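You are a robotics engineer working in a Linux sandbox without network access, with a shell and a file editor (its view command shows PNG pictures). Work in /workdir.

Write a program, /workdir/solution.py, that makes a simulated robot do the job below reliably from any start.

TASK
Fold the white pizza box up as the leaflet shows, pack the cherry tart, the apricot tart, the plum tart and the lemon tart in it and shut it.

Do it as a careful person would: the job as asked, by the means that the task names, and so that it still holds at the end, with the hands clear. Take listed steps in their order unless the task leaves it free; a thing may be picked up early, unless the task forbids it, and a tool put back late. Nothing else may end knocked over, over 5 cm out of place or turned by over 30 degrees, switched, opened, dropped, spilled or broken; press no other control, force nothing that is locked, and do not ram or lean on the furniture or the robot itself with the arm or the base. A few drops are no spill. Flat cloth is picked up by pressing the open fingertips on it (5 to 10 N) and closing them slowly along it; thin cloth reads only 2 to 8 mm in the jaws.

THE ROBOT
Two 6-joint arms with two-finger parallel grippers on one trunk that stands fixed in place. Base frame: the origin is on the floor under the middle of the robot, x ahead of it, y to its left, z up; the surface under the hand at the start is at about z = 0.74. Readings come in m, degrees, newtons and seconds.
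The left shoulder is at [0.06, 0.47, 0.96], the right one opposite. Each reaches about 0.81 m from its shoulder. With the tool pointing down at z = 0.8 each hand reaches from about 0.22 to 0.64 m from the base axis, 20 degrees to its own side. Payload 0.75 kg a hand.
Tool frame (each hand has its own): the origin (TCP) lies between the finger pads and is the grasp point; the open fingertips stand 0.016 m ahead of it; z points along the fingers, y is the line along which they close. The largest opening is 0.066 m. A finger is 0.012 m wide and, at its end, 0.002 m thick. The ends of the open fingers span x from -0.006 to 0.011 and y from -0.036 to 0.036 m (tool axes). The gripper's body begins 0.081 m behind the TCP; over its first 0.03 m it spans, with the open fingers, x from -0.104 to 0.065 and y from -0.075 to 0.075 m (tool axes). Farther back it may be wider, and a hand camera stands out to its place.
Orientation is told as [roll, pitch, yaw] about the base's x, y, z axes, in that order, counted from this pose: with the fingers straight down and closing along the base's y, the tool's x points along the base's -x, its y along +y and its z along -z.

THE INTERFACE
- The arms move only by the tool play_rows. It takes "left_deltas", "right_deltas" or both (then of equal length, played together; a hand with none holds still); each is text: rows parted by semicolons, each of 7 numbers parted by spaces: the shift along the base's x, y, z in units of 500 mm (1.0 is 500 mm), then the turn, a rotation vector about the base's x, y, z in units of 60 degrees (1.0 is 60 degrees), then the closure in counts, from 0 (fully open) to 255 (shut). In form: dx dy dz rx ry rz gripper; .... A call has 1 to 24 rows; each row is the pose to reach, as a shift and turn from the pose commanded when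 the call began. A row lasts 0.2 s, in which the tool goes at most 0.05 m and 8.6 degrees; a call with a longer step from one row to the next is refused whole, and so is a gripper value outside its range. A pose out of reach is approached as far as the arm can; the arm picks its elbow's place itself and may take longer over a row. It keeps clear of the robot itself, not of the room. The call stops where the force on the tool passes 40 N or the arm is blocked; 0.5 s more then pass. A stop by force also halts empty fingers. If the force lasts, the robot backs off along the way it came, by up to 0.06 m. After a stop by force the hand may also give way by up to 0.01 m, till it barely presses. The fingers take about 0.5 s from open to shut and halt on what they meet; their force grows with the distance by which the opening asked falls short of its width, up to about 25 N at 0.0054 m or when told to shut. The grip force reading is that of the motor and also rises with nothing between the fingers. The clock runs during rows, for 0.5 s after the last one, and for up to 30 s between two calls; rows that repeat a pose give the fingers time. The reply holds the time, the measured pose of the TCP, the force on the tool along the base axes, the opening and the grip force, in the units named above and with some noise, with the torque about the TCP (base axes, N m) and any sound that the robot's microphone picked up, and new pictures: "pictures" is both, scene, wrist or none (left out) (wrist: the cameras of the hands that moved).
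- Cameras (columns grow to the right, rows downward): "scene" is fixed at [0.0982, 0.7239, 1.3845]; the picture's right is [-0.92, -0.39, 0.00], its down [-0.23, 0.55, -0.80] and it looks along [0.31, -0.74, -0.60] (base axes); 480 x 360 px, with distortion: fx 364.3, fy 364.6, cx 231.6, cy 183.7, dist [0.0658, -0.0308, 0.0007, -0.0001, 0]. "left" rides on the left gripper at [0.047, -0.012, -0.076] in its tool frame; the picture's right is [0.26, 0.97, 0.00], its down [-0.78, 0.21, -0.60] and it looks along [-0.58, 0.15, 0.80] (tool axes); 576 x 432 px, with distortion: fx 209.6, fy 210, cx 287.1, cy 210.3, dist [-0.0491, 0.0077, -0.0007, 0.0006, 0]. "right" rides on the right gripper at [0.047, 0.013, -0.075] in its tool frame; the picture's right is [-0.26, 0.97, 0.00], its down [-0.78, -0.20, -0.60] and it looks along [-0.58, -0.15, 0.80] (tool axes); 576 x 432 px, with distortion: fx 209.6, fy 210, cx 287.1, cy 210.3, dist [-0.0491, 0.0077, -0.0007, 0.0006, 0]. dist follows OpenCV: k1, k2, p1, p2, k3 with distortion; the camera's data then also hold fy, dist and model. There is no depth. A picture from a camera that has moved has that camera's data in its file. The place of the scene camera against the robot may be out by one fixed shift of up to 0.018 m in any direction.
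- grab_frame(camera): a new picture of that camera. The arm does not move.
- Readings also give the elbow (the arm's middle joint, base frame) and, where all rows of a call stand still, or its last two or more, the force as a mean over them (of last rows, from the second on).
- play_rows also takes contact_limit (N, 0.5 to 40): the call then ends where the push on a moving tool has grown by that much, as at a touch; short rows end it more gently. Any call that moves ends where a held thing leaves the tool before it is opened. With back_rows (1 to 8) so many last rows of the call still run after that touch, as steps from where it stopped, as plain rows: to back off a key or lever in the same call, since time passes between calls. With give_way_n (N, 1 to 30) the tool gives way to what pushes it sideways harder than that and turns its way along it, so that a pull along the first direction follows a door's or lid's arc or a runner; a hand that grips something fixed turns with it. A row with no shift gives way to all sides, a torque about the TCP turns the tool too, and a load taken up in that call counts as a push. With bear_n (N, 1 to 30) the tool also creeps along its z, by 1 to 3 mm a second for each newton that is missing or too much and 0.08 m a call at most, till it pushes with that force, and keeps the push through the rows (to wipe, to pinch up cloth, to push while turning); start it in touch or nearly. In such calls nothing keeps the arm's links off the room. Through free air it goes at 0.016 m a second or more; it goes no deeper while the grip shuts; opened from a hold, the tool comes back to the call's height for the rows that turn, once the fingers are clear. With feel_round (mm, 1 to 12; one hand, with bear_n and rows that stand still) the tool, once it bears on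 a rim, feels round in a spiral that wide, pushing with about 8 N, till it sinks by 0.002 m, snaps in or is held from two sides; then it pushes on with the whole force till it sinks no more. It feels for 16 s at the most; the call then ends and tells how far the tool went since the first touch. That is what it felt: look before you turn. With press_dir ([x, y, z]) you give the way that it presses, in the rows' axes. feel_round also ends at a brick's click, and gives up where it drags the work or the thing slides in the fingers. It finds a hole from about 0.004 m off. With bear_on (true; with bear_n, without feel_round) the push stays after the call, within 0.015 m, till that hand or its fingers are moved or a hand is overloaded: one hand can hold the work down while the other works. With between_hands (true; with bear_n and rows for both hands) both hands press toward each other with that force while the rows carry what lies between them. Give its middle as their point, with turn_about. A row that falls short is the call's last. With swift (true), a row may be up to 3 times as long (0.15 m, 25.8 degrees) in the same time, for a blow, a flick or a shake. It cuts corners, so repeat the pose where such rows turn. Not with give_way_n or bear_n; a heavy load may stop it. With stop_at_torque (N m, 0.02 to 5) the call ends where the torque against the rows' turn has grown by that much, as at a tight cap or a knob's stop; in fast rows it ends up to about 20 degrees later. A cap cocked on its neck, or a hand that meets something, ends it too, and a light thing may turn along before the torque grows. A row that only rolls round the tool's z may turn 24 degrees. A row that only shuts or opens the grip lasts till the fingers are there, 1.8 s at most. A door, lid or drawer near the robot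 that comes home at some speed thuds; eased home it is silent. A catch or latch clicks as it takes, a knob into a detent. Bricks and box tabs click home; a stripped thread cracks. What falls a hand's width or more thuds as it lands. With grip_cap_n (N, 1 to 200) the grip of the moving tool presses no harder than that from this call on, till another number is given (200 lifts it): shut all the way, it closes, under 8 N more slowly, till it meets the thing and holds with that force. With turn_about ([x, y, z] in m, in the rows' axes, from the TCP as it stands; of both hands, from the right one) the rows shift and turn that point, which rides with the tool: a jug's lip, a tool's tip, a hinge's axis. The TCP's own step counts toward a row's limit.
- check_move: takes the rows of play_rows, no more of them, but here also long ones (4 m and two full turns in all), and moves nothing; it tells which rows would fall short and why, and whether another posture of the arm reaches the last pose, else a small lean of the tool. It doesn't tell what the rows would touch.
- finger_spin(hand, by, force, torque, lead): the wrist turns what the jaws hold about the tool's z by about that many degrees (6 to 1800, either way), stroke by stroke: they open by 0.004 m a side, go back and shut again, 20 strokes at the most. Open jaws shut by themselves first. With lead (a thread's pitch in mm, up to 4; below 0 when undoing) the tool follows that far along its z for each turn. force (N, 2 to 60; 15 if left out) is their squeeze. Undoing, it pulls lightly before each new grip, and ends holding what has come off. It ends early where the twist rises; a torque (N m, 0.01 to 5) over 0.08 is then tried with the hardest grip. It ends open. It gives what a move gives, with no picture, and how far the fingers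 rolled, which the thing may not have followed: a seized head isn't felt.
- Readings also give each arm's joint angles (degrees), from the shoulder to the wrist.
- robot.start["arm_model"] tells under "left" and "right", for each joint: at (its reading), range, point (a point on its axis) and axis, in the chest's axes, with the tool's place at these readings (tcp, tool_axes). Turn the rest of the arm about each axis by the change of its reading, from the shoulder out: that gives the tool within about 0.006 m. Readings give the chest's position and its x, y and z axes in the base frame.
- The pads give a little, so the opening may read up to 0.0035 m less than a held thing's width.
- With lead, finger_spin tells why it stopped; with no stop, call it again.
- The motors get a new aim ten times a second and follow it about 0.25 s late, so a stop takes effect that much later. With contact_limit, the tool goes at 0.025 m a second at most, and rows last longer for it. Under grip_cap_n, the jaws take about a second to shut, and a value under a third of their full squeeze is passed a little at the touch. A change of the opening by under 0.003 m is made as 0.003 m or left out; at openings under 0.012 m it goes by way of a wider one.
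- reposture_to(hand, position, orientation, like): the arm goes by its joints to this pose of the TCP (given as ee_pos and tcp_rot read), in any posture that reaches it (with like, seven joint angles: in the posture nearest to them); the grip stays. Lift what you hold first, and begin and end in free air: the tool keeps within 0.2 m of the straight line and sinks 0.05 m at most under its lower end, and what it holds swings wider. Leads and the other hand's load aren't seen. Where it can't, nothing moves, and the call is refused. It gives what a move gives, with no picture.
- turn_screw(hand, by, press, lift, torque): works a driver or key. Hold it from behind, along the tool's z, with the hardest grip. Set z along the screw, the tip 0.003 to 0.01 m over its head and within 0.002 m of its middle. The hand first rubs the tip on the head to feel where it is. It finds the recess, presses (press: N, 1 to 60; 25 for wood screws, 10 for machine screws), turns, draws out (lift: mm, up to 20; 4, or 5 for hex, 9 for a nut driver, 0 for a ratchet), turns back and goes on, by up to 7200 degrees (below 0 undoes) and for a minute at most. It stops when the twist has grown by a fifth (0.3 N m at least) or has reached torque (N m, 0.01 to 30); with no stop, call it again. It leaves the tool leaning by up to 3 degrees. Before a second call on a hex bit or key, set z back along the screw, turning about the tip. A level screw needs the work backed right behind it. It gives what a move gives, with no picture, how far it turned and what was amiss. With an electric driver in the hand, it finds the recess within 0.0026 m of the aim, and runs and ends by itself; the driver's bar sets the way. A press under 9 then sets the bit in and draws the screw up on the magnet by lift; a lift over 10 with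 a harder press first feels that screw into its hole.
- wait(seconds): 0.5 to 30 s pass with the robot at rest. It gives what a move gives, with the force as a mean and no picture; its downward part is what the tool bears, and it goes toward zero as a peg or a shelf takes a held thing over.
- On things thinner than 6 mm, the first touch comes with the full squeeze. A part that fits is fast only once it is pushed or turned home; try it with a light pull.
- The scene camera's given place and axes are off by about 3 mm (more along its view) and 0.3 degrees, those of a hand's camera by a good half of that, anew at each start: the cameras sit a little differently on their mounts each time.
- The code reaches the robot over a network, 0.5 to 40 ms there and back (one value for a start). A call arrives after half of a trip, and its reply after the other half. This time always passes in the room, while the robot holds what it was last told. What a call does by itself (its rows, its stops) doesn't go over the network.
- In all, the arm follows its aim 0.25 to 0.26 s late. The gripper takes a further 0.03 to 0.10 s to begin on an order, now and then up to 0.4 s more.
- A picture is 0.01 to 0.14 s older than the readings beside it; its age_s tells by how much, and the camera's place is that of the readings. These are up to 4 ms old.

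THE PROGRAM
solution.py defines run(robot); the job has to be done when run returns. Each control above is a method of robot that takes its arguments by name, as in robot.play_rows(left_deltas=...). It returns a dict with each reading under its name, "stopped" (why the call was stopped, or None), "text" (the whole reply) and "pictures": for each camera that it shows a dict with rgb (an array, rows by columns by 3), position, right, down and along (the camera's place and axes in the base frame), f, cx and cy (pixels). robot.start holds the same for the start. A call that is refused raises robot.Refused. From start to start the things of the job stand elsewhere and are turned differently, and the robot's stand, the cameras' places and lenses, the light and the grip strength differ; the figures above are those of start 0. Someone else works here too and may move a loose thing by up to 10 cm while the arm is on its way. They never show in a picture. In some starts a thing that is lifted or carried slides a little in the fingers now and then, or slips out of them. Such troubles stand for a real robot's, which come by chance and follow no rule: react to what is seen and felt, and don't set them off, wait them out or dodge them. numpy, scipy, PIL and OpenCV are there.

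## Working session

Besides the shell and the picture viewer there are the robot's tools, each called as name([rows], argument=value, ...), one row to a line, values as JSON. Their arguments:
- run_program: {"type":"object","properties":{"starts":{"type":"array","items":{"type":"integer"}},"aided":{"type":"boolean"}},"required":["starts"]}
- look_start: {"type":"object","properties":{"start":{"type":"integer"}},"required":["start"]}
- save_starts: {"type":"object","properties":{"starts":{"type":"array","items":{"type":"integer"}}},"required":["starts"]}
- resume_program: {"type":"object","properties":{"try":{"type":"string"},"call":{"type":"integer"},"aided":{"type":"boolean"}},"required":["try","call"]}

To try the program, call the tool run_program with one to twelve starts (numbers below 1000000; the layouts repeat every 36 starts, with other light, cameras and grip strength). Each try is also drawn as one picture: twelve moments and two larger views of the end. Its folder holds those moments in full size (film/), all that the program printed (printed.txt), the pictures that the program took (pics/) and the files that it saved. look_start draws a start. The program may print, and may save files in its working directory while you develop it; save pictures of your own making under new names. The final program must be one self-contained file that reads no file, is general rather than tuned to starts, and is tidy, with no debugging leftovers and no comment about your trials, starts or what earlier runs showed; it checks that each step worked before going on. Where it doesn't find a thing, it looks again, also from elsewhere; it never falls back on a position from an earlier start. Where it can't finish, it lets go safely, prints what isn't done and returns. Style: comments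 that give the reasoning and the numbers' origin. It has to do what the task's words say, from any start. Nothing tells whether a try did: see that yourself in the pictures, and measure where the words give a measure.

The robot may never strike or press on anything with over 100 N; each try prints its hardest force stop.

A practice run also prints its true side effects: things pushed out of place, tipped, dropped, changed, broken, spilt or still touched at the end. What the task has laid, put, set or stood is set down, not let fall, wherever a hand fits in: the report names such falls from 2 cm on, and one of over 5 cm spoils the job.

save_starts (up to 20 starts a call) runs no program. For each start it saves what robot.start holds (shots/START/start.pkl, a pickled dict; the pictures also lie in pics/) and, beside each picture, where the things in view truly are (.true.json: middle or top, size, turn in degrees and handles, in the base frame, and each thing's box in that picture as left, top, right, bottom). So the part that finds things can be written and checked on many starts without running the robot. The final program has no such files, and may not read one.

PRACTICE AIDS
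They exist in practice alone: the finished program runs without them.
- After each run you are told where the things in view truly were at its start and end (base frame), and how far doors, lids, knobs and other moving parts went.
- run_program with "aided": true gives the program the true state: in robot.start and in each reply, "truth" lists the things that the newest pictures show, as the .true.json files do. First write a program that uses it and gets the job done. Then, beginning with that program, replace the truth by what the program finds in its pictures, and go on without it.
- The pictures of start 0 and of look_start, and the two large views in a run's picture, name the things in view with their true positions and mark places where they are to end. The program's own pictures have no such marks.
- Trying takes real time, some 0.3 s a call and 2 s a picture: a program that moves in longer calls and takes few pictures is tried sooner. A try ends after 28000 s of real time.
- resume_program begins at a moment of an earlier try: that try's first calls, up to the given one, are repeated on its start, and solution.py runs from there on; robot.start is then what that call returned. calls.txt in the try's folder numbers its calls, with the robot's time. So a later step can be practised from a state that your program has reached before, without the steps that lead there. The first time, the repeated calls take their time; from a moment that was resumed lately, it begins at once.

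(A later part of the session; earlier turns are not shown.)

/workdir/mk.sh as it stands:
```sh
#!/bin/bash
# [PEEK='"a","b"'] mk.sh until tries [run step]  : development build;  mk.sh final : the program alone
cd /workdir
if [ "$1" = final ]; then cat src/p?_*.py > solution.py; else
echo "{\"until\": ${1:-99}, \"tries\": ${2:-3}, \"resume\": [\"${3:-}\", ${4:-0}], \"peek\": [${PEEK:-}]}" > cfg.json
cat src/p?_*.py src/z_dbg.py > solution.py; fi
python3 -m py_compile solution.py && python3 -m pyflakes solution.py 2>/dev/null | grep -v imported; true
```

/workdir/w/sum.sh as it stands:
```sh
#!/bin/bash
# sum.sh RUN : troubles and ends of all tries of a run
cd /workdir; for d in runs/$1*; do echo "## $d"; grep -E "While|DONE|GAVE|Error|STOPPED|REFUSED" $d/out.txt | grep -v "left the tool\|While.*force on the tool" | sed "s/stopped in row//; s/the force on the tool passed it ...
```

resume_program(try="runs/133_start87", call=161, aided=true)

```text
start 87: the program ran to its end; ended at 297 s after 30 calls; force stops 0; side effects: none; picture: runs/135_start87/film.png
truly, at the start (base frame, m): white pizza box middle [0.462, 0.102, 0.741], turned 8.0 degrees; cherry tart middle [0.431, 0.541, 0.751], turned -93.0 degrees; white pizza box inside top [0.462, 0.104, 0.743], turned 8.0 degrees; apricot tart middle [0.498, -0.236, 0.751], turned -40.0 degrees; plum tart middle [0.614, 0.501, 0.751], turned 6.0 degrees; lemon tart middle [0.607, -0.351, 0.751], turned 52.0 degrees; white pizza box left front ear middle [0.364, -0.035, 0.741], turned to -0.0 degrees (shut 90.0, open 0.0); white pizza box left side middle [0.348, 0.086, 0.741], turned to 0.0 degrees (shut 90.0, open 0.0); white pizza box front wall middle [0.479, -0.018, 0.741], turned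 to -0.0 degrees (shut 90.0, open 0.0); white pizza box wall top middle [0.482, -0.045, 0.741], turned to -0.0 degrees (shut 90.0, open 0.0); white pizza box inner wall middle [0.486, -0.071, 0.741], turned to 0.0 degrees (shut 90.0, open 0.0); white pizza box lid middle [0.43, 0.336, 0.741], turned to 0.0 degrees (shut 90.0, open 0.0); white pizza box back wall middle [0.446, 0.222, 0.741], turned to -0.0 degrees (shut 90.0, open 0.0); white pizza box left lid wing middle [0.325, 0.325, 0.741], turned to 0.0 degrees (shut 90.0, open 0.0); white pizza box right lid wing middle [0.534, 0.354, 0.741], turned to 0.0 degrees (shut 90.0, open 0.0); white pizza box lid flap middle [0.415, 0.446, 0.741], turned to 0.0 degrees (shut 90.0, open 0.0)
truly, at the end (base frame, m): white pizza box middle [0.426, -0.113, 0.741], turned -6.0 degrees; cherry tart middle [0.431, 0.541, 0.751], turned -93.0 degrees; white pizza box inside top [0.427, -0.111, 0.743], turned -6.0 degrees; apricot tart middle [0.516, -0.384, 0.751], turned -67.0 degrees; plum tart middle [0.614, 0.501, 0.751], turned 6.0 degrees; lemon tart middle [0.607, -0.351, 0.751], turned 52.0 degrees; white pizza box right front ear middle [0.511, -0.245, 0.765], turned to -1.1 degrees (shut 90.0, open 0.0); white pizza box right side middle [0.524, -0.124, 0.765], turned to 74.6 degrees (shut 90.0, open 0.0); white pizza box front wall middle [0.413, -0.233, 0.742], turned to 0.1 degrees (shut 90.0, open 0.0); white pizza box wall top middle [0.41, -0.26, 0.742], turned to 0.4 degrees (shut 90.0, open 0.0); white pizza box inner wall middle [0.407, -0.287, 0.742], turned to 0.0 degrees (shut 90.0, open 0.0); white pizza box right back ear middle [0.537, -0.004, 0.764], turned to -1.0 degrees (shut 90.0, open 0.0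); white pizza box back wall middle [0.44, 0.007, 0.742], turned to 0.0 degrees (shut 90.0, open 0.0); white pizza box left front ear middle [0.298, -0.222, 0.742], turned to 0.1 degrees (shut 90.0, open 0.0); white pizza box left side middle [0.311, -0.1, 0.742], turned to 0.2 degrees (shut 90.0, open 0.0); white pizza box left back ear middle [0.325, 0.019, 0.742], turned to 0.1 degrees (shut 90.0, open 0.0)
truly, parts that move: white pizza box left front ear turns from 90 (shut) to 0 (open) degrees: -0 at the start, -0 to 0.1 on the way, 0.1 at the end; white pizza box left side turns from 90 (shut) to 0 (open) degrees: 0 at the start, 0 to 0.2 on the way, 0.2 at the end; white pizza box front wall turns from 90 (shut) to 0 (open) degrees: -0 at the start, -0.1 to 0.3 on the way, 0.1 at the end; white pizza box wall top turns from 90 (shut) to 0 (open) degrees: -0 at the start, -0 to 0.5 on the way, 0.4 at the end; white pizza box inner wall turns from 90 (shut) to 0 (open) degrees: 0 at the start, 0 to 0 on the way, 0 at the end; white pizza box lid turns from 90 (shut) to 0 (open) degrees: 0 at the start, 0 to 0.1 on the way, 0 at the end; white pizza box back wall turns from 90 (shut) to 0 (open) degrees: -0 at the start, -0.1 to -0 on the way, 0 at the end; white pizza box left lid wing turns from 90 (shut) to 0 (open) degrees: 0 at the start, 0 to 0.5 on the way, 0.5 at the end
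```

```bash
cd /workdir; cut -c1-150 runs/135_start87/out.txt
```

```text
== STEP 2 raising the sides call 108 t252 real 1 level 0.0 1.4 
113   drag/observe lr q0.95 box 425 -104 -5.4 err 1.9 0.8 0.6 side+=51.3~14(?58.8) play 0.11
120   centre/drag slr q0.99 box 424 -113 -6.3 err 1.2 -0.1 -0.3 side+=38.1~4(?58.8) play 0.14
120   centre/drag slr q0.99 box 424 -112 -6.3 err 1.3 0.7 -0.3 side+=38.1~4(?58.8) play 0.13
126   measure/observe rr q0.98 box 425 -112 -6.3 err 2.2 0.8 -0.3 side+=58.3~1(58.7) play 0.19
136   measure/observe rr q0.99 box 429 -112 -6.2 err 3.2 1.3 -0.2 side+=74.8~0(74.6) play 0.26
== STEP 3 raising the sides call 137 t297 real 31 level 0.0 1.4 
```

```bash
cd /workdir; ./mk.sh 99 10
```

```text
(no output)
```

run_program(starts=[90,91,92,93,94,95,96,97,98,99,100,101], aided=true)

```text
start 90: the program ran to its end; ended at 1233 s after 707 calls; force stops 0; side effects: none; picture: runs/136_start90/film.png
truly, at the start (base frame, m): white pizza box middle [0.378, 0.066, 0.741], turned -1.0 degrees; cherry tart middle [0.446, 0.526, 0.751], turned -41.0 degrees; white pizza box inside top [0.378, 0.068, 0.743], turned -1.0 degrees; apricot tart middle [0.429, -0.252, 0.751], turned 35.0 degrees; plum tart middle [0.613, 0.407, 0.751], turned 104.0 degrees; lemon tart middle [0.452, -0.405, 0.751], turned -103.0 degrees; white pizza box left front ear middle [0.26, -0.054, 0.741], turned to -0.0 degrees (shut 90.0, open 0.0); white pizza box front wall middle [0.376, -0.055, 0.741], turned to -0.0 degrees (shut 90.0, open 0.0); white pizza box wall top middle [0.375, -0.082, 0.741], turned to -0.0 degrees (shut 90.0, open 0.0); white pizza box inner wall middle [0.375, -0.109, 0.741], turned to 0.0 degrees (shut 90.0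, open 0.0); white pizza box lid middle [0.382, 0.302, 0.741], turned to 0.0 degrees (shut 90.0, open 0.0); white pizza box left side middle [0.262, 0.068, 0.741], turned to 0.0 degrees (shut 90.0, open 0.0); white pizza box right lid wing middle [0.488, 0.304, 0.741], turned to 0.0 degrees (shut 90.0, open 0.0); white pizza box lid flap middle [0.384, 0.413, 0.741], turned to 0.0 degrees (shut 90.0, open 0.0); white pizza box back wall middle [0.38, 0.187, 0.741], turned to -0.0 degrees (shut 90.0, open 0.0); white pizza box left lid wing middle [0.276, 0.307, 0.741], turned to 0.0 degrees (shut 90.0, open 0.0)
truly, at the end (base frame, m): white pizza box inside top [0.414, -0.035, 0.743], turned -1.0 degrees; white pizza box wall top middle [0.413, -0.13, 0.79], turned to 89.0 degrees (shut 90.0, open 0.0); white pizza box front wall middle [0.413, -0.134, 0.766], turned to 89.4 degrees (shut 90.0, open 0.0); white pizza box inner wall middle [0.413, -0.127, 0.766], turned to 90.2 degrees (shut 90.0, open 0.0); white pizza box back wall middle [0.415, 0.061, 0.766], turned to 87.6 degrees (shut 90.0, open 0.0)
truly, parts that move: white pizza box left front ear turns from 90 (shut) to 0 (open) degrees: -0 at the start, -9.1 to 148.1 on the way, 89.6 at the end; white pizza box front wall turns from 90 (shut) to 0 (open) degrees: -0 at the start, -0.2 to 89.9 on the way, 89.4 at the end; white pizza box wall top turns from 90 (shut) to 0 (open) degrees: -0 at the start, -0.4 to 107.3 on the way, 89 at the end; white pizza box inner wall turns from 90 (shut) to 0 (open) degrees: 0 at the start, 0 to 108.4 on the way, 90.2 at the end; white pizza box lid turns from 90 (shut) to 0 (open) degrees: 0 at the start, -1.3 to 94.4 on the way, 94.4 at the end; white pizza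 box left side turns from 90 (shut) to 0 (open) degrees: 0 at the start, 0 to 141.6 on the way, 89.6 at the end; white pizza box right lid wing turns from 90 (shut) to 0 (open) degrees: 0 at the start, 0 to 160.3 on the way, 90.4 at the end; white pizza box lid flap turns from 90 (shut) to 0 (open) degrees: 0 at the start, 0 to 104.8 on the way, 85.2 at the end

start 91: the program ran to its end; ended at 1290 s after 741 calls; force stops 0; side effects: none; picture: runs/136_start91/film.png
truly, at the start (base frame, m): white pizza box middle [0.434, -0.038, 0.741], turned -7.0 degrees; cherry tart middle [0.334, 0.377, 0.751], turned -48.0 degrees; white pizza box inside top [0.434, -0.036, 0.743], turned -7.0 degrees; apricot tart middle [0.408, -0.364, 0.751], turned -104.0 degrees; plum tart middle [0.538, 0.384, 0.751], turned -39.0 degrees; lemon tart middle [0.49, -0.32, 0.751], turned 179.0 degrees; white pizza box left back ear middle [0.335, 0.096, 0.741], turned to 0.0 degrees (shut 90.0, open 0.0); white pizza box left lid wing middle [0.359, 0.213, 0.741], turned to 0.0 degrees (shut 90.0, open 0.0); white pizza box back wall middle [0.449, 0.082, 0.741], turned to -0.0 degrees (shut 90.0, open 0.0); white pizza box inner wall middle [0.412, -0.212, 0.741], turned to 0.0 degrees (shut 90.0, open 0.0); white pizza box wall top middle [0.416, -0.185, 0.741], turned to -0.0 degrees (shut 90.0, open 0.0); white pizza box left side middle [0.319, -0.024, 0.741], turned to 0.0 degrees (shut 90.0, open 0.0); white pizza box front wall middle [0.419, -0.158, 0.741], turned to -0.0 degrees (shut 90.0, open 0.0); white pizza box left front ear middle [0.304, -0.145, 0.741], turned to -0.0 degrees (shut 90.0, open 0.0); white pizza box lid middle [0.464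, 0.196, 0.741], turned to 0.0 degrees (shut 90.0, open 0.0); white pizza box right front ear middle [0.534, -0.174, 0.741], turned to -0.0 degrees (shut 90.0, open 0.0)
truly, at the end (base frame, m): white pizza box inside top [0.411, -0.041, 0.743], turned -6.0 degrees; white pizza box wall top middle [0.401, -0.136, 0.79], turned to 85.2 degrees (shut 90.0, open 0.0); white pizza box front wall middle [0.4, -0.139, 0.766], turned to 89.4 degrees (shut 90.0, open 0.0); white pizza box inner wall middle [0.401, -0.132, 0.766], turned to 94.1 degrees (shut 90.0, open 0.0)
truly, parts that move: white pizza box left back ear turns from 90 (shut) to 0 (open) degrees: 0 at the start, -7.9 to 167.7 on the way, 90 at the end; white pizza box left lid wing turns from 90 (shut) to 0 (open) degrees: 0 at the start, 0 to 159.9 on the way, 87.8 at the end; white pizza box back wall turns from 90 (shut) to 0 (open) degrees: -0 at the start, -0.5 to 90.5 on the way, 87.5 at the end; white pizza box inner wall turns from 90 (shut) to 0 (open) degrees: 0 at the start, 0 to 108.8 on the way, 94.1 at the end; white pizza box wall top turns from 90 (shut) to 0 (open) degrees: -0 at the start, -0.2 to 107.2 on the way, 85.2 at the end; white pizza box left side turns from 90 (shut) to 0 (open) degrees: 0 at the start, 0 to 140.5 on the way, 89.5 at the end; white pizza box front wall turns from 90 (shut) to 0 (open) degrees: -0 at the start, -0.2 to 90.9 on the way, 89.4 at the end; white pizza box left front ear turns from 90 (shut) to 0 (open) degrees: -0 at the start, -7.7 to 150.9 on the way, 89.6 at the end

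start 92: the program ran to its end; ended at 1294 s after 756 calls; force stops 0; side effects: none; picture: runs/136_start92/film.png
truly, at the start (base frame, m): white pizza box middle [0.375, 0.028, 0.741], turned 32.0 degrees; cherry tart middle [0.384, 0.393, 0.751], turned -178.0 degrees; white pizza box inside top [0.374, 0.029, 0.743], turned 32.0 degrees; apricot tart middle [0.443, -0.255, 0.751], turned -21.0 degrees; plum tart middle [0.433, 0.311, 0.751], turned -84.0 degrees; lemon tart middle [0.274, -0.356, 0.751], turned -7.0 degrees; white pizza box left front ear middle [0.341, -0.137, 0.741], turned to -0.0 degrees (shut 90.0, open 0.0); white pizza box left side middle [0.276, -0.033, 0.741], turned to 0.0 degrees (shut 90.0, open 0.0); white pizza box front wall middle [0.438, -0.075, 0.741], turned to -0.0 degrees (shut 90.0, open 0.0); white pizza box wall top middle [0.453, -0.098, 0.741], turned to -0.0 degrees (shut 90.0, open 0.0); white pizza box right back ear middle [0.409, 0.191, 0.741], turned to 0.0 degrees (shut 90.0, open 0.0); white pizza box inner wall middle [0.467, -0.121, 0.741], turned to 0.0 degrees (shut 90.0, open 0.0); white pizza box back wall middle [0.311, 0.13, 0.741], turned to -0.0 degrees (shut 90.0, open 0.0); white pizza box right lid wing middle [0.338, 0.287, 0.741], turned to 0.0 degrees (shut 90.0, open 0.0); white pizza box lid middle [0.25, 0.229, 0.741], turned to -0.0 degrees (shut 90.0, open 0.0); white pizza box right side middle [0.473, 0.089, 0.741], turned to 0.0 degrees (shut 90.0, open 0.0)
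truly, at the end (base frame, m): white pizza box inside top [0.421, -0.044, 0.743], turned -2.0 degrees; white pizza box wall top middle [0.417, -0.139, 0.79], turned to 84.0 degrees (shut 90.0, open 0.0); white pizza box front wall middle [0.417, -0.142, 0.766], turned to 89.4 degrees (shut 90.0, open 0.0); white pizza box inner wall middle [0.417, -0.135, 0.767], turned to 95.1 degrees (shut 90.0, open 0.0)
truly, parts that move: white pizza box left front ear turns from 90 (shut) to 0 (open) degrees: -0 at the start, -8.3 to 146.8 on the way, 89.6 at the end; white pizza box left side turns from 90 (shut) to 0 (open) degrees: 0 at the start, 0 to 140.7 on the way, 89.6 at the end; white pizza box front wall turns from 90 (shut) to 0 (open) degrees: -0 at the start, -0.2 to 90.7 on the way, 89.4 at the end; white pizza box wall top turns from 90 (shut) to 0 (open) degrees: -0 at the start, -0.5 to 105.6 on the way, 84 at the end; white pizza box right back ear turns from 90 (shut) to 0 (open) degrees: 0 at the start, -8.1 to 172 on the way, 89.7 at the end; white pizza box inner wall turns from 90 (shut) to 0 (open) degrees: 0 at the start, 0 to 108.9 on the way, 95.1 at the end; white pizza box back wall turns from 90 (shut) to 0 (open) degrees: -0 at the start, -0.5 to 90.5 on the way, 87.5 at the end; white pizza box right lid wing turns from 90 (shut) to 0 (open) degrees: 0 at the start, 0 to 162.9 on the way, 88.3 at the end

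start 93: the program ran to its end; ended at 1396 s after 821 calls; force stops 1, the hardest at 40 N; side effects: none; picture: runs/136_start93/film.png
truly, at the start (base frame, m): white pizza box middle [0.434, -0.171, 0.741], turned 23.0 degrees; cherry tart middle [0.39, 0.402, 0.751], turned -170.0 degrees; white pizza box inside top [0.433, -0.169, 0.743], turned 23.0 degrees; apricot tart middle [0.405, -0.471, 0.751], turned 91.0 degrees; plum tart middle [0.326, 0.291, 0.751], turned -99.0 degrees; lemon tart middle [0.582, -0.445, 0.751], turned 114.0 degrees; white pizza box lid middle [0.341, 0.046, 0.741], turned to -0.0 degrees (shut 90.0, open 0.0); white pizza box right lid wing middle [0.437, 0.091, 0.741], turned to 0.0 degrees (shut 90.0, open 0.0); white pizza box left side middle [0.328, -0.216, 0.741], turned to 0.0 degrees (shut 90.0, open 0.0); white pizza box back wall middle [0.387, -0.06, 0.741], turned to -0.0 degrees (shut 90.0, open 0.0); white pizza box left lid wing middle [0.243, 0.008, 0.741], turned to 0.0 degrees (shut 90.0, open 0.0); white pizza box lid flap middle [0.298, 0.149, 0.741], turned to 0.0 degrees (shut 90.0, open 0.0); white pizza box right back ear middle [0.493, -0.015, 0.741], turned to 0.0 degrees (shut 90.0, open 0.0); white pizza box left front ear middle [0.376, -0.329, 0.741], turned to -0.0 degrees (shut 90.0, open 0.0); white pizza box left back ear middle [0.281, -0.106, 0.741], turned to 0.0 degrees (shut 90.0, open 0.0); white pizza box front wall middle [0.481, -0.282, 0.741], turned to -0.0 degrees (shut 90.0, open 0.0)
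truly, at the end (base frame, m): white pizza box inside top [0.411, -0.038, 0.743], turned -4.0 degrees; white pizza box wall top middle [0.404, -0.133, 0.79], turned to 83.9 degrees (shut 90.0, open 0.0); white pizza box front wall middle [0.403, -0.137, 0.766], turned to 89.4 degrees (shut 90.0, open 0.0); white pizza box inner wall middle [0.404, -0.13, 0.767], turned to 95.4 degrees (shut 90.0, open 0.0); white pizza box back wall middle [0.418, 0.057, 0.766], turned to 87.6 degrees (shut 90.0, open 0.0)
truly, parts that move: white pizza box lid turns from 90 (shut) to 0 (open) degrees: -0 at the start, -1.3 to 94.5 on the way, 94.5 at the end; white pizza box right lid wing turns from 90 (shut) to 0 (open) degrees: 0 at the start, 0 to 158.9 on the way, 87.8 at the end; white pizza box left side turns from 90 (shut) to 0 (open) degrees: 0 at the start, 0 to 141.2 on the way, 89.6 at the end; white pizza box back wall turns from 90 (shut) to 0 (open) degrees: -0 at the start, -0.8 to 90.5 on the way, 87.6 at the end; white pizza box left lid wing turns from 90 (shut) to 0 (open) degrees: 0 at the start, 0 to 161.1 on the way, 87.8 at the end; white pizza box lid flap turns from 90 (shut) to 0 (open) degrees: 0 at the start, 0 to 106.5 on the way, 85 at the end; white pizza box right back ear turns from 90 (shut) to 0 (open) degrees: 0 at the start, -11.3 to 169 on the way, 89.4 at the end; white pizza box left front ear turns from 90 (shut) to 0 (open) degrees: -0 at the start, -8.9 to 149.5 on the way, 89.6 at the end

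start 94: the program ran to its end; ended at 1363 s after 809 calls; force stops 2, the hardest at 40 N; side effects: none; picture: runs/136_start94/film.png
truly, at the start (base frame, m): white pizza box middle [0.433, -0.052, 0.741], turned 6.0 degrees; cherry tart middle [0.504, 0.412, 0.751], turned 147.0 degrees; white pizza box inside top [0.433, -0.05, 0.743], turned 6.0 degrees; apricot tart middle [0.319, -0.343, 0.751], turned 64.0 degrees; plum tart middle [0.359, 0.401, 0.751], turned -90.0 degrees; lemon tart middle [0.466, -0.283, 0.751], turned 17.0 degrees; white pizza box left lid wing middle [0.302, 0.175, 0.741], turned to 0.0 degrees (shut 90.0, open 0.0); white pizza box left back ear middle [0.305, 0.055, 0.741], turned to 0.0 degrees (shut 90.0, open 0.0); white pizza box lid middle [0.408, 0.183, 0.741], turned to 0.0 degrees (shut 90.0, open 0.0); white pizza box back wall middle [0.42, 0.068, 0.741], turned to -0.0 degrees (shut 90.0, open 0.0); white pizza box lid flap middle [0.395, 0.294, 0.741], turned to 0.0 degrees (shut 90.0, open 0.0); white pizza box right lid wing middle [0.512, 0.198, 0.741], turned to 0.0 degrees (shut 90.0, open 0.0); white pizza box left side middle [0.318, -0.064, 0.741], turned to 0.0 degrees (shut 90.0, open 0.0); white pizza box left front ear middle [0.332, -0.186, 0.741], turned to -0.0 degrees (shut 90.0, open 0.0); white pizza box right back ear middle [0.535, 0.08, 0.741], turned to 0.0 degrees (shut 90.0, open 0.0); white pizza box front wall middle [0.446, -0.172, 0.741], turned to -0.0 degrees (shut 90.0, open 0.0)
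truly, at the end (base frame, m): white pizza box inside top [0.419, -0.033, 0.743], turned -1.0 degrees; white pizza box wall top middle [0.416, -0.128, 0.79], turned to 83.4 degrees (shut 90.0, open 0.0); white pizza box front wall middle [0.416, -0.131, 0.766], turned to 89.4 degrees (shut 90.0, open 0.0); white pizza box inner wall middle [0.416, -0.124, 0.767], turned to 95.7 degrees (shut 90.0, open 0.0); white pizza box back wall middle [0.421, 0.063, 0.766], turned to 87.5 degrees (shut 90.0, open 0.0)
truly, parts that move: white pizza box left lid wing turns from 90 (shut) to 0 (open) degrees: 0 at the start, 0 to 159.6 on the way, 87.8 at the end; white pizza box left back ear turns from 90 (shut) to 0 (open) degrees: 0 at the start, -12.8 to 164.7 on the way, 89.7 at the end; white pizza box lid turns from 90 (shut) to 0 (open) degrees: 0 at the start, -2.3 to 94.6 on the way, 94.5 at the end; white pizza box back wall turns from 90 (shut) to 0 (open) degrees: -0 at the start, -0.9 to 90.5 on the way, 87.5 at the end; white pizza box lid flap turns from 90 (shut) to 0 (open) degrees: 0 at the start, 0 to 103.8 on the way, 85.2 at the end; white pizza box right lid wing turns from 90 (shut) to 0 (open) degrees: 0 at the start, 0 to 160 on the way, 89.7 at the end; white pizza box left side turns from 90 (shut) to 0 (open) degrees: 0 at the start, 0 to 141.6 on the way, 89.6 at the end; white pizza box left front ear turns from 90 (shut) to 0 (open) degrees: -0 at the start, -12.8 to 146.9 on the way, 89.6 at the end

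start 95: the program ran to its end; ended at 1239 s after 719 calls; force stops 1, the hardest at 49 N; side effects: none; picture: runs/136_start95/film.png
truly, at the start (base frame, m): white pizza box middle [0.378, -0.105, 0.741], turned 21.0 degrees; cherry tart middle [0.233, 0.311, 0.751], turned 131.0 degrees; white pizza box inside top [0.378, -0.104, 0.743], turned 21.0 degrees; apricot tart middle [0.341, -0.454, 0.751], turned -116.0 degrees; plum tart middle [0.34, 0.315, 0.751], turned -159.0 degrees; lemon tart middle [0.573, -0.438, 0.751], turned 83.0 degrees; white pizza box lid middle [0.296, 0.116, 0.741], turned to 0.0 degrees (shut 90.0, open 0.0); white pizza box right lid wing middle [0.394, 0.156, 0.741], turned to 0.0 degrees (shut 90.0, open 0.0); white pizza box back wall middle [0.336, 0.008, 0.741], turned to -0.0 degrees (shut 90.0, open 0.0); white pizza box right back ear middle [0.444, 0.048, 0.741], turned to 0.0 degrees (shut 90.0, open 0.0); white pizza box left lid wing middle [0.195, 0.082, 0.741], turned to 0.0 degrees (shut 90.0, open 0.0); white pizza box lid flap middle [0.257, 0.22, 0.741], turned to 0.0 degrees (shut 90.0, open 0.0); white pizza box left back ear middle [0.228, -0.033, 0.741], turned to 0.0 degrees (shut 90.0, open 0.0); white pizza box left front ear middle [0.313, -0.26, 0.741], turned to -0.0 degrees (shut 90.0, open 0.0); white pizza box right side middle [0.487, -0.065, 0.741], turned to 0.0 degrees (shut 90.0, open 0.0); white pizza box wall top middle [0.43, -0.244, 0.741], turned to -0.0 degrees (shut 90.0, open 0.0)
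truly, at the end (base frame, m): white pizza box inside top [0.416, -0.037, 0.743], turned -1.0 degrees; white pizza box wall top middle [0.414, -0.132, 0.79], turned to 84.6 degrees (shut 90.0, open 0.0); white pizza box front wall middle [0.414, -0.135, 0.766], turned to 89.4 degrees (shut 90.0, open 0.0); white pizza box inner wall middle [0.414, -0.128, 0.767], turned to 94.5 degrees (shut 90.0, open 0.0); white pizza box back wall middle [0.417, 0.059, 0.766], turned to 87.6 degrees (shut 90.0, open 0.0)
truly, parts that move: white pizza box lid turns from 90 (shut) to 0 (open) degrees: 0 at the start, -1.3 to 94.5 on the way, 94.5 at the end; white pizza box right lid wing turns from 90 (shut) to 0 (open) degrees: 0 at the start, 0 to 161.8 on the way, 87.8 at the end; white pizza box back wall turns from 90 (shut) to 0 (open) degrees: -0 at the start, -0.5 to 90.5 on the way, 87.6 at the end; white pizza box right back ear turns from 90 (shut) to 0 (open) degrees: 0 at the start, -7.5 to 169.3 on the way, 89.4 at the end; white pizza box left lid wing turns from 90 (shut) to 0 (open) degrees: 0 at the start, 0 to 160.5 on the way, 87.8 at the end; white pizza box lid flap turns from 90 (shut) to 0 (open) degrees: 0 at the start, 0 to 107.3 on the way, 85.3 at the end; white pizza box left back ear turns from 90 (shut) to 0 (open) degrees: 0 at the start, -8 to 168.9 on the way, 89.4 at the end; white pizza box left front ear turns from 90 (shut) to 0 (open) degrees: -0 at the start, -7.9 to 148.3 on the way, 89.6 at the end

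start 96: the program ran to its end; ended at 1244 s after 709 calls; force stops 0; side effects: none; picture: runs/136_start96/film.png
truly, at the start (base frame, m): white pizza box middle [0.386, -0.046, 0.741], turned 18.0 degrees; cherry tart middle [0.398, 0.374, 0.751], turned -65.0 degrees; white pizza box inside top [0.386, -0.045, 0.743], turned 18.0 degrees; apricot tart middle [0.41, -0.424, 0.751], turned 125.0 degrees; plum tart middle [0.551, 0.295, 0.751], turned -167.0 degrees; lemon tart middle [0.609, -0.405, 0.751], turned -50.0 degrees; white pizza box back wall middle [0.348, 0.068, 0.741], turned to -0.0 degrees (shut 90.0, open 0.0); white pizza box lid middle [0.311, 0.178, 0.741], turned to 0.0 degrees (shut 90.0, open 0.0); white pizza box left back ear middle [0.239, 0.031, 0.741], turned to 0.0 degrees (shut 90.0, open 0.0); white pizza box left lid wing middle [0.21, 0.147, 0.741], turned to 0.0 degrees (shut 90.0, open 0.0); white pizza box right back ear middle [0.458, 0.104, 0.741], turned to 0.0 degrees (shut 90.0, open 0.0); white pizza box right lid wing middle [0.411, 0.214, 0.741], turned to 0.0 degrees (shut 90.0, open 0.0); white pizza box left front ear middle [0.316, -0.199, 0.741], turned to -0.0 degrees (shut 90.0, open 0.0); white pizza box left side middle [0.277, -0.083, 0.741], turned to 0.0 degrees (shut 90.0, open 0.0); white pizza box front wall middle [0.425, -0.161, 0.741], turned to -0.0 degrees (shut 90.0, open 0.0); white pizza box wall top middle [0.433, -0.187, 0.741], turned to -0.0 degrees (shut 90.0, open 0.0)
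truly, at the end (base frame, m): white pizza box inside top [0.414, -0.032, 0.743], turned -2.0 degrees; white pizza box wall top middle [0.411, -0.127, 0.79], turned to 87.0 degrees (shut 90.0, open 0.0); white pizza box front wall middle [0.411, -0.13, 0.766], turned to 89.4 degrees (shut 90.0, open 0.0); white pizza box inner wall middle [0.411, -0.123, 0.766], turned to 92.4 degrees (shut 90.0, open 0.0); white pizza box back wall middle [0.417, 0.064, 0.766], turned to 87.5 degrees (shut 90.0, open 0.0)
truly, parts that move: white pizza box back wall turns from 90 (shut) to 0 (open) degrees: -0 at the start, -0.5 to 90.5 on the way, 87.5 at the end; white pizza box lid turns from 90 (shut) to 0 (open) degrees: 0 at the start, -1.3 to 94.6 on the way, 94.6 at the end; white pizza box left back ear turns from 90 (shut) to 0 (open) degrees: 0 at the start, -8.5 to 163.2 on the way, 89.5 at the end; white pizza box left lid wing turns from 90 (shut) to 0 (open) degrees: 0 at the start, 0 to 157.4 on the way, 87.8 at the end; white pizza box right back ear turns from 90 (shut) to 0 (open) degrees: 0 at the start, -6.8 to 168.2 on the way, 90.1 at the end; white pizza box right lid wing turns from 90 (shut) to 0 (open) degrees: 0 at the start, 0 to 160.6 on the way, 87.8 at the end; white pizza box left front ear turns from 90 (shut) to 0 (open) degrees: -0 at the start, -8.4 to 147.7 on the way, 89.6 at the end; white pizza box left side turns from 90 (shut) to 0 (open) degrees: 0 at the start, 0 to 141.1 on the way, 89.6 at the end

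start 97: the program ran to its end; ended at 1206 s after 694 calls; force stops 0; side effects: none; picture: runs/136_start97/film.png
truly, at the start (base frame, m): white pizza box middle [0.379, -0.05, 0.741], turned 8.0 degrees; cherry tart middle [0.429, 0.393, 0.751], turned 160.0 degrees; white pizza box inside top [0.379, -0.048, 0.743], turned 8.0 degrees; apricot tart middle [0.333, -0.447, 0.751], turned 126.0 degrees; plum tart middle [0.543, 0.351, 0.751], turned -66.0 degrees; lemon tart middle [0.652, -0.234, 0.751], turned -169.0 degrees; white pizza box wall top middle [0.401, -0.196, 0.741], turned to -0.0 degrees (shut 90.0, open 0.0); white pizza box inner wall middle [0.405, -0.223, 0.741], turned to 0.0 degrees (shut 90.0, open 0.0); white pizza box front wall middle [0.397, -0.169, 0.741], turned to -0.0 degrees (shut 90.0, open 0.0); white pizza box left front ear middle [0.283, -0.188, 0.741], turned to -0.0 degrees (shut 90.0, open 0.0); white pizza box right front ear middle [0.511, -0.154, 0.741], turned to -0.0 degrees (shut 90.0, open 0.0); white pizza box lid middle [0.344, 0.184, 0.741], turned to 0.0 degrees (shut 90.0, open 0.0); white pizza box right lid wing middle [0.448, 0.203, 0.741], turned to 0.0 degrees (shut 90.0, open 0.0); white pizza box back wall middle [0.361, 0.07, 0.741], turned to -0.0 degrees (shut 90.0, open 0.0); white pizza box lid flap middle [0.328, 0.294, 0.741], turned to 0.0 degrees (shut 90.0, open 0.0); white pizza box left lid wing middle [0.239, 0.172, 0.741], turned to 0.0 degrees (shut 90.0, open 0.0)
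truly, at the end (base frame, m): white pizza box inside top [0.418, -0.038, 0.743], turned -2.0 degrees; white pizza box wall top middle [0.414, -0.133, 0.79], turned to 84.1 degrees (shut 90.0, open 0.0); white pizza box front wall middle [0.414, -0.136, 0.766], turned to 89.5 degrees (shut 90.0, open 0.0); white pizza box inner wall middle [0.414, -0.129, 0.767], turned to 96.4 degrees (shut 90.0, open 0.0); pizza box leaflet middle [0.747, 0.166, 0.873], turned -82.0 degrees
truly, parts that move: white pizza box wall top turns from 90 (shut) to 0 (open) degrees: -0 at the start, -0.4 to 105.3 on the way, 84.1 at the end; white pizza box inner wall turns from 90 (shut) to 0 (open) degrees: 0 at the start, 0 to 109.1 on the way, 96.4 at the end; white pizza box front wall turns from 90 (shut) to 0 (open) degrees: -0 at the start, -0.2 to 89.9 on the way, 89.5 at the end; white pizza box left front ear turns from 90 (shut) to 0 (open) degrees: -0 at the start, -8.1 to 148.7 on the way, 89.6 at the end; white pizza box right front ear turns from 90 (shut) to 0 (open) degrees: -0 at the start, -7.3 to 147 on the way, 89.6 at the end; white pizza box lid turns from 90 (shut) to 0 (open) degrees: 0 at the start, -1.4 to 94.3 on the way, 94.3 at the end; white pizza box right lid wing turns from 90 (shut) to 0 (open) degrees: 0 at the start, 0 to 160.2 on the way, 87.8 at the end; white pizza box back wall turns from 90 (shut) to 0 (open) degrees: -0 at the start, -0.6 to 90.5 on the way, 87.5 at the end

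start 98: the program ran to its end; ended at 1417 s after 835 calls; force stops 0; side effects: none; picture: runs/136_start98/film.png
truly, at the start (base frame, m): white pizza box middle [0.42, 0.02, 0.741], turned -14.0 degrees; cherry tart middle [0.263, 0.307, 0.751], turned -2.0 degrees; white pizza box inside top [0.42, 0.022, 0.743], turned -14.0 degrees; apricot tart middle [0.31, -0.305, 0.751], turned 55.0 degrees; plum tart middle [0.285, 0.43, 0.751], turned -53.0 degrees; lemon tart middle [0.446, -0.408, 0.751], turned 130.0 degrees; white pizza box inner wall middle [0.377, -0.15, 0.741], turned to 0.0 degrees (shut 90.0, open 0.0); white pizza box wall top middle [0.383, -0.124, 0.741], turned to -0.0 degrees (shut 90.0, open 0.0); white pizza box front wall middle [0.39, -0.097, 0.741], turned to -0.0 degrees (shut 90.0, open 0.0); white pizza box left front ear middle [0.278, -0.071, 0.741], turned to -0.0 degrees (shut 90.0, open 0.0); white pizza box left back ear middle [0.337, 0.165, 0.741], turned to 0.0 degrees (shut 90.0, open 0.0); white pizza box left lid wing middle [0.375, 0.278, 0.741], turned to 0.0 degrees (shut 90.0, open 0.0); white pizza box back wall middle [0.449, 0.137, 0.741], turned to -0.0 degrees (shut 90.0, open 0.0); white pizza box lid middle [0.477, 0.249, 0.741], turned to 0.0 degrees (shut 90.0, open 0.0); white pizza box right front ear middle [0.502, -0.127, 0.741], turned to -0.0 degrees (shut 90.0, open 0.0); white pizza box left side middle [0.307, 0.048, 0.741], turned to 0.0 degrees (shut 90.0, open 0.0)
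truly, at the end (base frame, m): white pizza box inside top [0.418, -0.032, 0.743], turned -1.0 degrees; white pizza box wall top middle [0.416, -0.127, 0.79], turned to 85.3 degrees (shut 90.0, open 0.0); white pizza box front wall middle [0.416, -0.13, 0.766], turned to 89.4 degrees (shut 90.0, open 0.0); white pizza box inner wall middle [0.416, -0.123, 0.766], turned to 94.3 degrees (shut 90.0, open 0.0); white pizza box back wall middle [0.42, 0.064, 0.766], turned to 87.5 degrees (shut 90.0, open 0.0)
truly, parts that move: white pizza box inner wall turns from 90 (shut) to 0 (open) degrees: 0 at the start, 0 to 109.6 on the way, 94.3 at the end; white pizza box wall top turns from 90 (shut) to 0 (open) degrees: -0 at the start, -0.3 to 106.8 on the way, 85.3 at the end; white pizza box front wall turns from 90 (shut) to 0 (open) degrees: -0 at the start, -0.2 to 90.8 on the way, 89.4 at the end; white pizza box left front ear turns from 90 (shut) to 0 (open) degrees: -0 at the start, -9 to 146.1 on the way, 89.6 at the end; white pizza box left back ear turns from 90 (shut) to 0 (open) degrees: 0 at the start, -9.1 to 164.8 on the way, 89.6 at the end; white pizza box left lid wing turns from 90 (shut) to 0 (open) degrees: 0 at the start, 0 to 160.1 on the way, 87.8 at the end; white pizza box back wall turns from 90 (shut) to 0 (open) degrees: -0 at the start, -0.6 to 90.5 on the way, 87.5 at the end; white pizza box lid turns from 90 (shut) to 0 (open) degrees: 0 at the start, -1.4 to 94.3 on the way, 94.3 at the end

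start 99: the program ran to its end; ended at 1269 s after 751 calls; force stops 2, the hardest at 40 N; side effects: none; picture: runs/136_start99/film.png
truly, at the start (base frame, m): white pizza box middle [0.435, -0.112, 0.741], turned -6.0 degrees; cherry tart middle [0.437, 0.486, 0.751], turned 131.0 degrees; white pizza box inside top [0.435, -0.11, 0.743], turned -6.0 degrees; apricot tart middle [0.559, -0.45, 0.751], turned -118.0 degrees; plum tart middle [0.37, 0.331, 0.751], turned 153.0 degrees; lemon tart middle [0.396, -0.383, 0.751], turned -141.0 degrees; white pizza box left lid wing middle [0.357, 0.138, 0.741], turned to 0.0 degrees (shut 90.0, open 0.0); white pizza box left back ear middle [0.334, 0.02, 0.741], turned to 0.0 degrees (shut 90.0, open 0.0); white pizza box lid middle [0.462, 0.123, 0.741], turned to 0.0 degrees (shut 90.0, open 0.0); white pizza box back wall middle [0.449, 0.008, 0.741], turned to -0.0 degrees (shut 90.0, open 0.0); white pizza box left side middle [0.32, -0.099, 0.741], turned to 0.0 degrees (shut 90.0, open 0.0); white pizza box lid flap middle [0.474, 0.233, 0.741], turned to 0.0 degrees (shut 90.0, open 0.0); white pizza box left front ear middle [0.307, -0.221, 0.741], turned to -0.0 degrees (shut 90.0, open 0.0); white pizza box right lid wing middle [0.567, 0.114, 0.741], turned to 0.0 degrees (shut 90.0, open 0.0); white pizza box front wall middle [0.422, -0.232, 0.741], turned to -0.0 degrees (shut 90.0, open 0.0); white pizza box wall top middle [0.418, -0.259, 0.741], turned to -0.0 degrees (shut 90.0, open 0.0)
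truly, at the end (base frame, m): white pizza box inside top [0.416, -0.039, 0.743], turned -7.0 degrees; white pizza box wall top middle [0.404, -0.134, 0.79], turned to 84.8 degrees (shut 90.0, open 0.0); white pizza box front wall middle [0.404, -0.137, 0.766], turned to 89.4 degrees (shut 90.0, open 0.0); white pizza box inner wall middle [0.405, -0.13, 0.766], turned to 94.4 degrees (shut 90.0, open 0.0)
truly, parts that move: white pizza box left lid wing turns from 90 (shut) to 0 (open) degrees: 0 at the start, -0.1 to 157.8 on the way, 87.8 at the end; white pizza box left back ear turns from 90 (shut) to 0 (open) degrees: 0 at the start, -8.1 to 165.7 on the way, 90 at the end; white pizza box lid turns from 90 (shut) to 0 (open) degrees: 0 at the start, -1.4 to 94.5 on the way, 94.5 at the end; white pizza box back wall turns from 90 (shut) to 0 (open) degrees: -0 at the start, -0.8 to 90.5 on the way, 87.5 at the end; white pizza box left side turns from 90 (shut) to 0 (open) degrees: 0 at the start, 0 to 140.5 on the way, 89.6 at the end; white pizza box lid flap turns from 90 (shut) to 0 (open) degrees: 0 at the start, 0 to 106 on the way, 85.1 at the end; white pizza box left front ear turns from 90 (shut) to 0 (open) degrees: -0 at the start, -8 to 148.8 on the way, 89.6 at the end; white pizza box right lid wing turns from 90 (shut) to 0 (open) degrees: 0 at the start, 0 to 159.6 on the way, 87.8 at the end

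start 100: the program ran to its end; ended at 1197 s after 697 calls; force stops 1, the hardest at 40 N; side effects: none; picture: runs/136_start100/film.png
truly, at the start (base frame, m): white pizza box middle [0.423, -0.06, 0.741], turned -10.0 degrees; cherry tart middle [0.495, 0.477, 0.751], turned -35.0 degrees; white pizza box inside top [0.423, -0.058, 0.743], turned -10.0 degrees; apricot tart middle [0.376, -0.367, 0.751], turned -86.0 degrees; plum tart middle [0.335, 0.419, 0.751], turned 63.0 degrees; lemon tart middle [0.631, -0.32, 0.751], turned 42.0 degrees; white pizza box lid flap middle [0.485, 0.282, 0.741], turned to 0.0 degrees (shut 90.0, open 0.0); white pizza box lid middle [0.465, 0.173, 0.741], turned to 0.0 degrees (shut 90.0, open 0.0); white pizza box left lid wing middle [0.362, 0.195, 0.741], turned to 0.0 degrees (shut 90.0, open 0.0); white pizza box right lid wing middle [0.57, 0.157, 0.741], turned to 0.0 degrees (shut 90.0, open 0.0); white pizza box left front ear middle [0.287, -0.159, 0.741], turned to -0.0 degrees (shut 90.0, open 0.0); white pizza box left side middle [0.309, -0.039, 0.741], turned to 0.0 degrees (shut 90.0, open 0.0); white pizza box front wall middle [0.401, -0.179, 0.741], turned to -0.0 degrees (shut 90.0, open 0.0); white pizza box back wall middle [0.445, 0.059, 0.741], turned to -0.0 degrees (shut 90.0, open 0.0); white pizza box wall top middle [0.397, -0.206, 0.741], turned to -0.0 degrees (shut 90.0, open 0.0); white pizza box left back ear middle [0.331, 0.079, 0.741], turned to 0.0 degrees (shut 90.0, open 0.0)
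truly, at the end (base frame, m): white pizza box inside top [0.416, -0.029, 0.743], turned -1.0 degrees; white pizza box wall top middle [0.415, -0.125, 0.79], turned to 85.1 degrees (shut 90.0, open 0.0); white pizza box front wall middle [0.414, -0.128, 0.766], turned to 89.4 degrees (shut 90.0, open 0.0); white pizza box inner wall middle [0.415, -0.121, 0.766], turned to 94.2 degrees (shut 90.0, open 0.0); white pizza box back wall middle [0.418, 0.066, 0.766], turned to 87.8 degrees (shut 90.0, open 0.0)
truly, parts that move: white pizza box lid flap turns from 90 (shut) to 0 (open) degrees: 0 at the start, 0 to 109.2 on the way, 85.3 at the end; white pizza box lid turns from 90 (shut) to 0 (open) degrees: 0 at the start, -1.2 to 94.3 on the way, 94.3 at the end; white pizza box left lid wing turns from 90 (shut) to 0 (open) degrees: 0 at the start, 0 to 163.4 on the way, 88.8 at the end; white pizza box right lid wing turns from 90 (shut) to 0 (open) degrees: 0 at the start, 0 to 160.6 on the way, 87.8 at the end; white pizza box left front ear turns from 90 (shut) to 0 (open) degrees: -0 at the start, -8.6 to 147.8 on the way, 89.6 at the end; white pizza box left side turns from 90 (shut) to 0 (open) degrees: 0 at the start, 0 to 141.3 on the way, 89.6 at the end; white pizza box front wall turns from 90 (shut) to 0 (open) degrees: -0 at the start, -0.2 to 91.3 on the way, 89.4 at the end; white pizza box back wall turns from 90 (shut) to 0 (open) degrees: -0 at the start, -0.8 to 90.5 on the way, 87.8 at the end

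start 101: the program ran to its end; ended at 1330 s after 777 calls; force stops 0; side effects: none; picture: runs/136_start101/film.png
truly, at the start (base frame, m): white pizza box middle [0.359, -0.089, 0.741], turned 24.0 degrees; cherry tart middle [0.357, 0.329, 0.751], turned 38.0 degrees; white pizza box inside top [0.358, -0.088, 0.743], turned 24.0 degrees; apricot tart middle [0.341, -0.56, 0.751], turned 79.0 degrees; lemon tart middle [0.484, -0.46, 0.751], turned 174.0 degrees; white pizza box back wall middle [0.31, 0.021, 0.741], turned to -0.0 degrees (shut 90.0, open 0.0); white pizza box right back ear middle [0.416, 0.067, 0.741], turned to 0.0 degrees (shut 90.0, open 0.0); white pizza box lid middle [0.264, 0.127, 0.741], turned to -0.0 degrees (shut 90.0, open 0.0); white pizza box right lid wing middle [0.359, 0.172, 0.741], turned to 0.0 degrees (shut 90.0, open 0.0); white pizza box right side middle [0.465, -0.043, 0.741], turned to 0.0 degrees (shut 90.0, open 0.0); white pizza box left back ear middle [0.205, -0.026, 0.741], turned to 0.0 degrees (shut 90.0, open 0.0); white pizza box left lid wing middle [0.166, 0.087, 0.741], turned to 0.0 degrees (shut 90.0, open 0.0); white pizza box left side middle [0.253, -0.136, 0.741], turned to 0.0 degrees (shut 90.0, open 0.0); white pizza box inner wall middle [0.429, -0.25, 0.741], turned to 0.0 degrees (shut 90.0, open 0.0); white pizza box left front ear middle [0.302, -0.248, 0.741], turned to -0.0 degrees (shut 90.0, open 0.0); white pizza box wall top middle [0.419, -0.225, 0.741], turned to -0.0 degrees (shut 90.0, open 0.0)
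truly, at the end (base frame, m): white pizza box inside top [0.423, -0.036, 0.743], turned -3.0 degrees; white pizza box wall top middle [0.418, -0.131, 0.79], turned to 84.0 degrees (shut 90.0, open 0.0); white pizza box front wall middle [0.418, -0.134, 0.766], turned to 89.4 degrees (shut 90.0, open 0.0); white pizza box inner wall middle [0.419, -0.127, 0.767], turned to 95.2 degrees (shut 90.0, open 0.0); white pizza box back wall middle [0.427, 0.06, 0.766], turned to 87.5 degrees (shut 90.0, open 0.0)
truly, parts that move: white pizza box back wall turns from 90 (shut) to 0 (open) degrees: -0 at the start, -0.6 to 90.5 on the way, 87.5 at the end; white pizza box right back ear turns from 90 (shut) to 0 (open) degrees: 0 at the start, -7.8 to 169.4 on the way, 89.5 at the end; white pizza box lid turns from 90 (shut) to 0 (open) degrees: -0 at the start, -1.4 to 94.2 on the way, 94.2 at the end; white pizza box right lid wing turns from 90 (shut) to 0 (open) degrees: 0 at the start, 0 to 161.2 on the way, 87.8 at the end; white pizza box right side turns from 90 (shut) to 0 (open) degrees: 0 at the start, 0 to 140.8 on the way, 89.5 at the end; white pizza box left back ear turns from 90 (shut) to 0 (open) degrees: 0 at the start, -9.1 to 165.1 on the way, 89.4 at the end; white pizza box left lid wing turns from 90 (shut) to 0 (open) degrees: 0 at the start, 0 to 161.6 on the way, 87.8 at the end; white pizza box left side turns from 90 (shut) to 0 (open) degrees: 0 at the start, 0 to 141.5 on the way, 89.5 at the end
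```

```bash
cd /workdir; bash w/sum.sh 136 8 | cut -c1-125; grep -h "measure/observe" runs/136_*/out.txt | grep -oE "(side|wing)[+-]=[0-9.]+~[0-9]+\([0-9.]+" | sed 's/=.*(/ /' | awk '$2>=70{print $1, int($2)}' | sort | uniq -c | awk '{printf "%s:%s x%s  ", $2,$3,$1}'
```

```text
## runs/136_start100
      1 456 STOPPED ['set_to', 'fold_over']  5 (left hand): F 40 N 
      1 DONE 693 pics 155 real 740 {'front': 89, 'top': 85, 'inner': 94, 'back': 88, 'lid': 94, 'flap': 85, 
## runs/136_start101
      1 While folding the lid's wings: the box has slid from its station.
      1 DONE 773 pics 172 real 818 {'front': 89, 'top': 84, 'inner': 95, 'back': 88, 'lid': 94, 'flap': 85, 
## runs/136_start90
      1 DONE 703 pics 159 real 763 {'front': 89, 'top': 89, 'inner': 90, 'back': 88, 'lid': 94, 'flap': 85, 
## runs/136_start91
      1 DONE 737 pics 159 real 776 {'front': 89, 'top': 85, 'inner': 94, 'back': 88, 'lid': 94, 'flap': 85, 
## runs/136_start92
      1 While folding the lid's wings: the box has slid from its station.
      1 DONE 752 pics 169 real 790 {'front': 89, 'top': 84, 'inner': 95, 'back': 88, 'lid': 94, 'flap': 85, 
## runs/136_start93
      1 While placing the blank: the plum tart has been moved.
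      1 256 STOPPED ['fold_ears', 'swing_ear']  11 (left hand): F 40 N 
      1 DONE 817 pics 189 real 864 {'front': 89, 'top': 84, 'inner': 95, 'back': 88, 'lid': 94, 'flap': 85, 
## runs/136_start94
      1 While folding the lid's wings: the box has slid from its station.
      1 412 STOPPED ['centre', 'drag']  10 (right hand): F 40 N 
      1 634 STOPPED ['set_to', 'stand_up']  9 (left hand): F 40 N 
      1 DONE 805 pics 184 real 833 {'front': 89, 'top': 83, 'inner': 96, 'back': 88, 'lid': 94, 'flap': 85, 
## runs/136_start95
      1 293 STOPPED ['fold_front', 'roll_over']  3 (right hand): F 49 N 
      1 DONE 715 pics 154 real 764 {'front': 89, 'top': 85, 'inner': 94, 'back': 88, 'lid': 94, 'flap': 85, 
## runs/136_start96
      1 DONE 705 pics 153 real 775 {'front': 89, 'top': 87, 'inner': 92, 'back': 88, 'lid': 95, 'flap': 85, 
## runs/136_start97
      1 DONE 690 pics 151 real 732 {'front': 90, 'top': 84, 'inner': 96, 'back': 88, 'lid': 94, 'flap': 84, 
## runs/136_start98
      1 While raising the sides: the box has slid from its station.
      1 While folding the lid's wings: the box has slid from its station.
      1 DONE 831 pics 195 real 859 {'front': 89, 'top': 85, 'inner': 94, 'back': 88, 'lid': 94, 'flap': 85, 
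## runs/136_start99
      1 While placing the blank: the plum tart has been moved.
      1 165 STOPPED ['set_to', 'bite']  4 (right hand): F 40 N 
      1 235 STOPPED ['fold_ears', 'swing_ear']  9 (left hand): F 40 N 
      1 DONE 747 pics 162 real 794 {'front': 89, 'top': 85, 'inner': 94, 'back': 88, 'lid': 94, 'flap': 85, 
side+:76 x9  side+:77 x3  side-:76 x8  side-:77 x4  wing+:77 x11  wing+:78 x1  wing+:85 x1  wing+:86 x4  wing+:87 x4  wing+:88 x3  wing+:90 x1  wing+:91 x1  wing-:77 x6  wing-:78 x6  wing-:84 x1  wing-:86 x2  wing-:87 x8  wing-:88 x1  wing-:90 x1  
```

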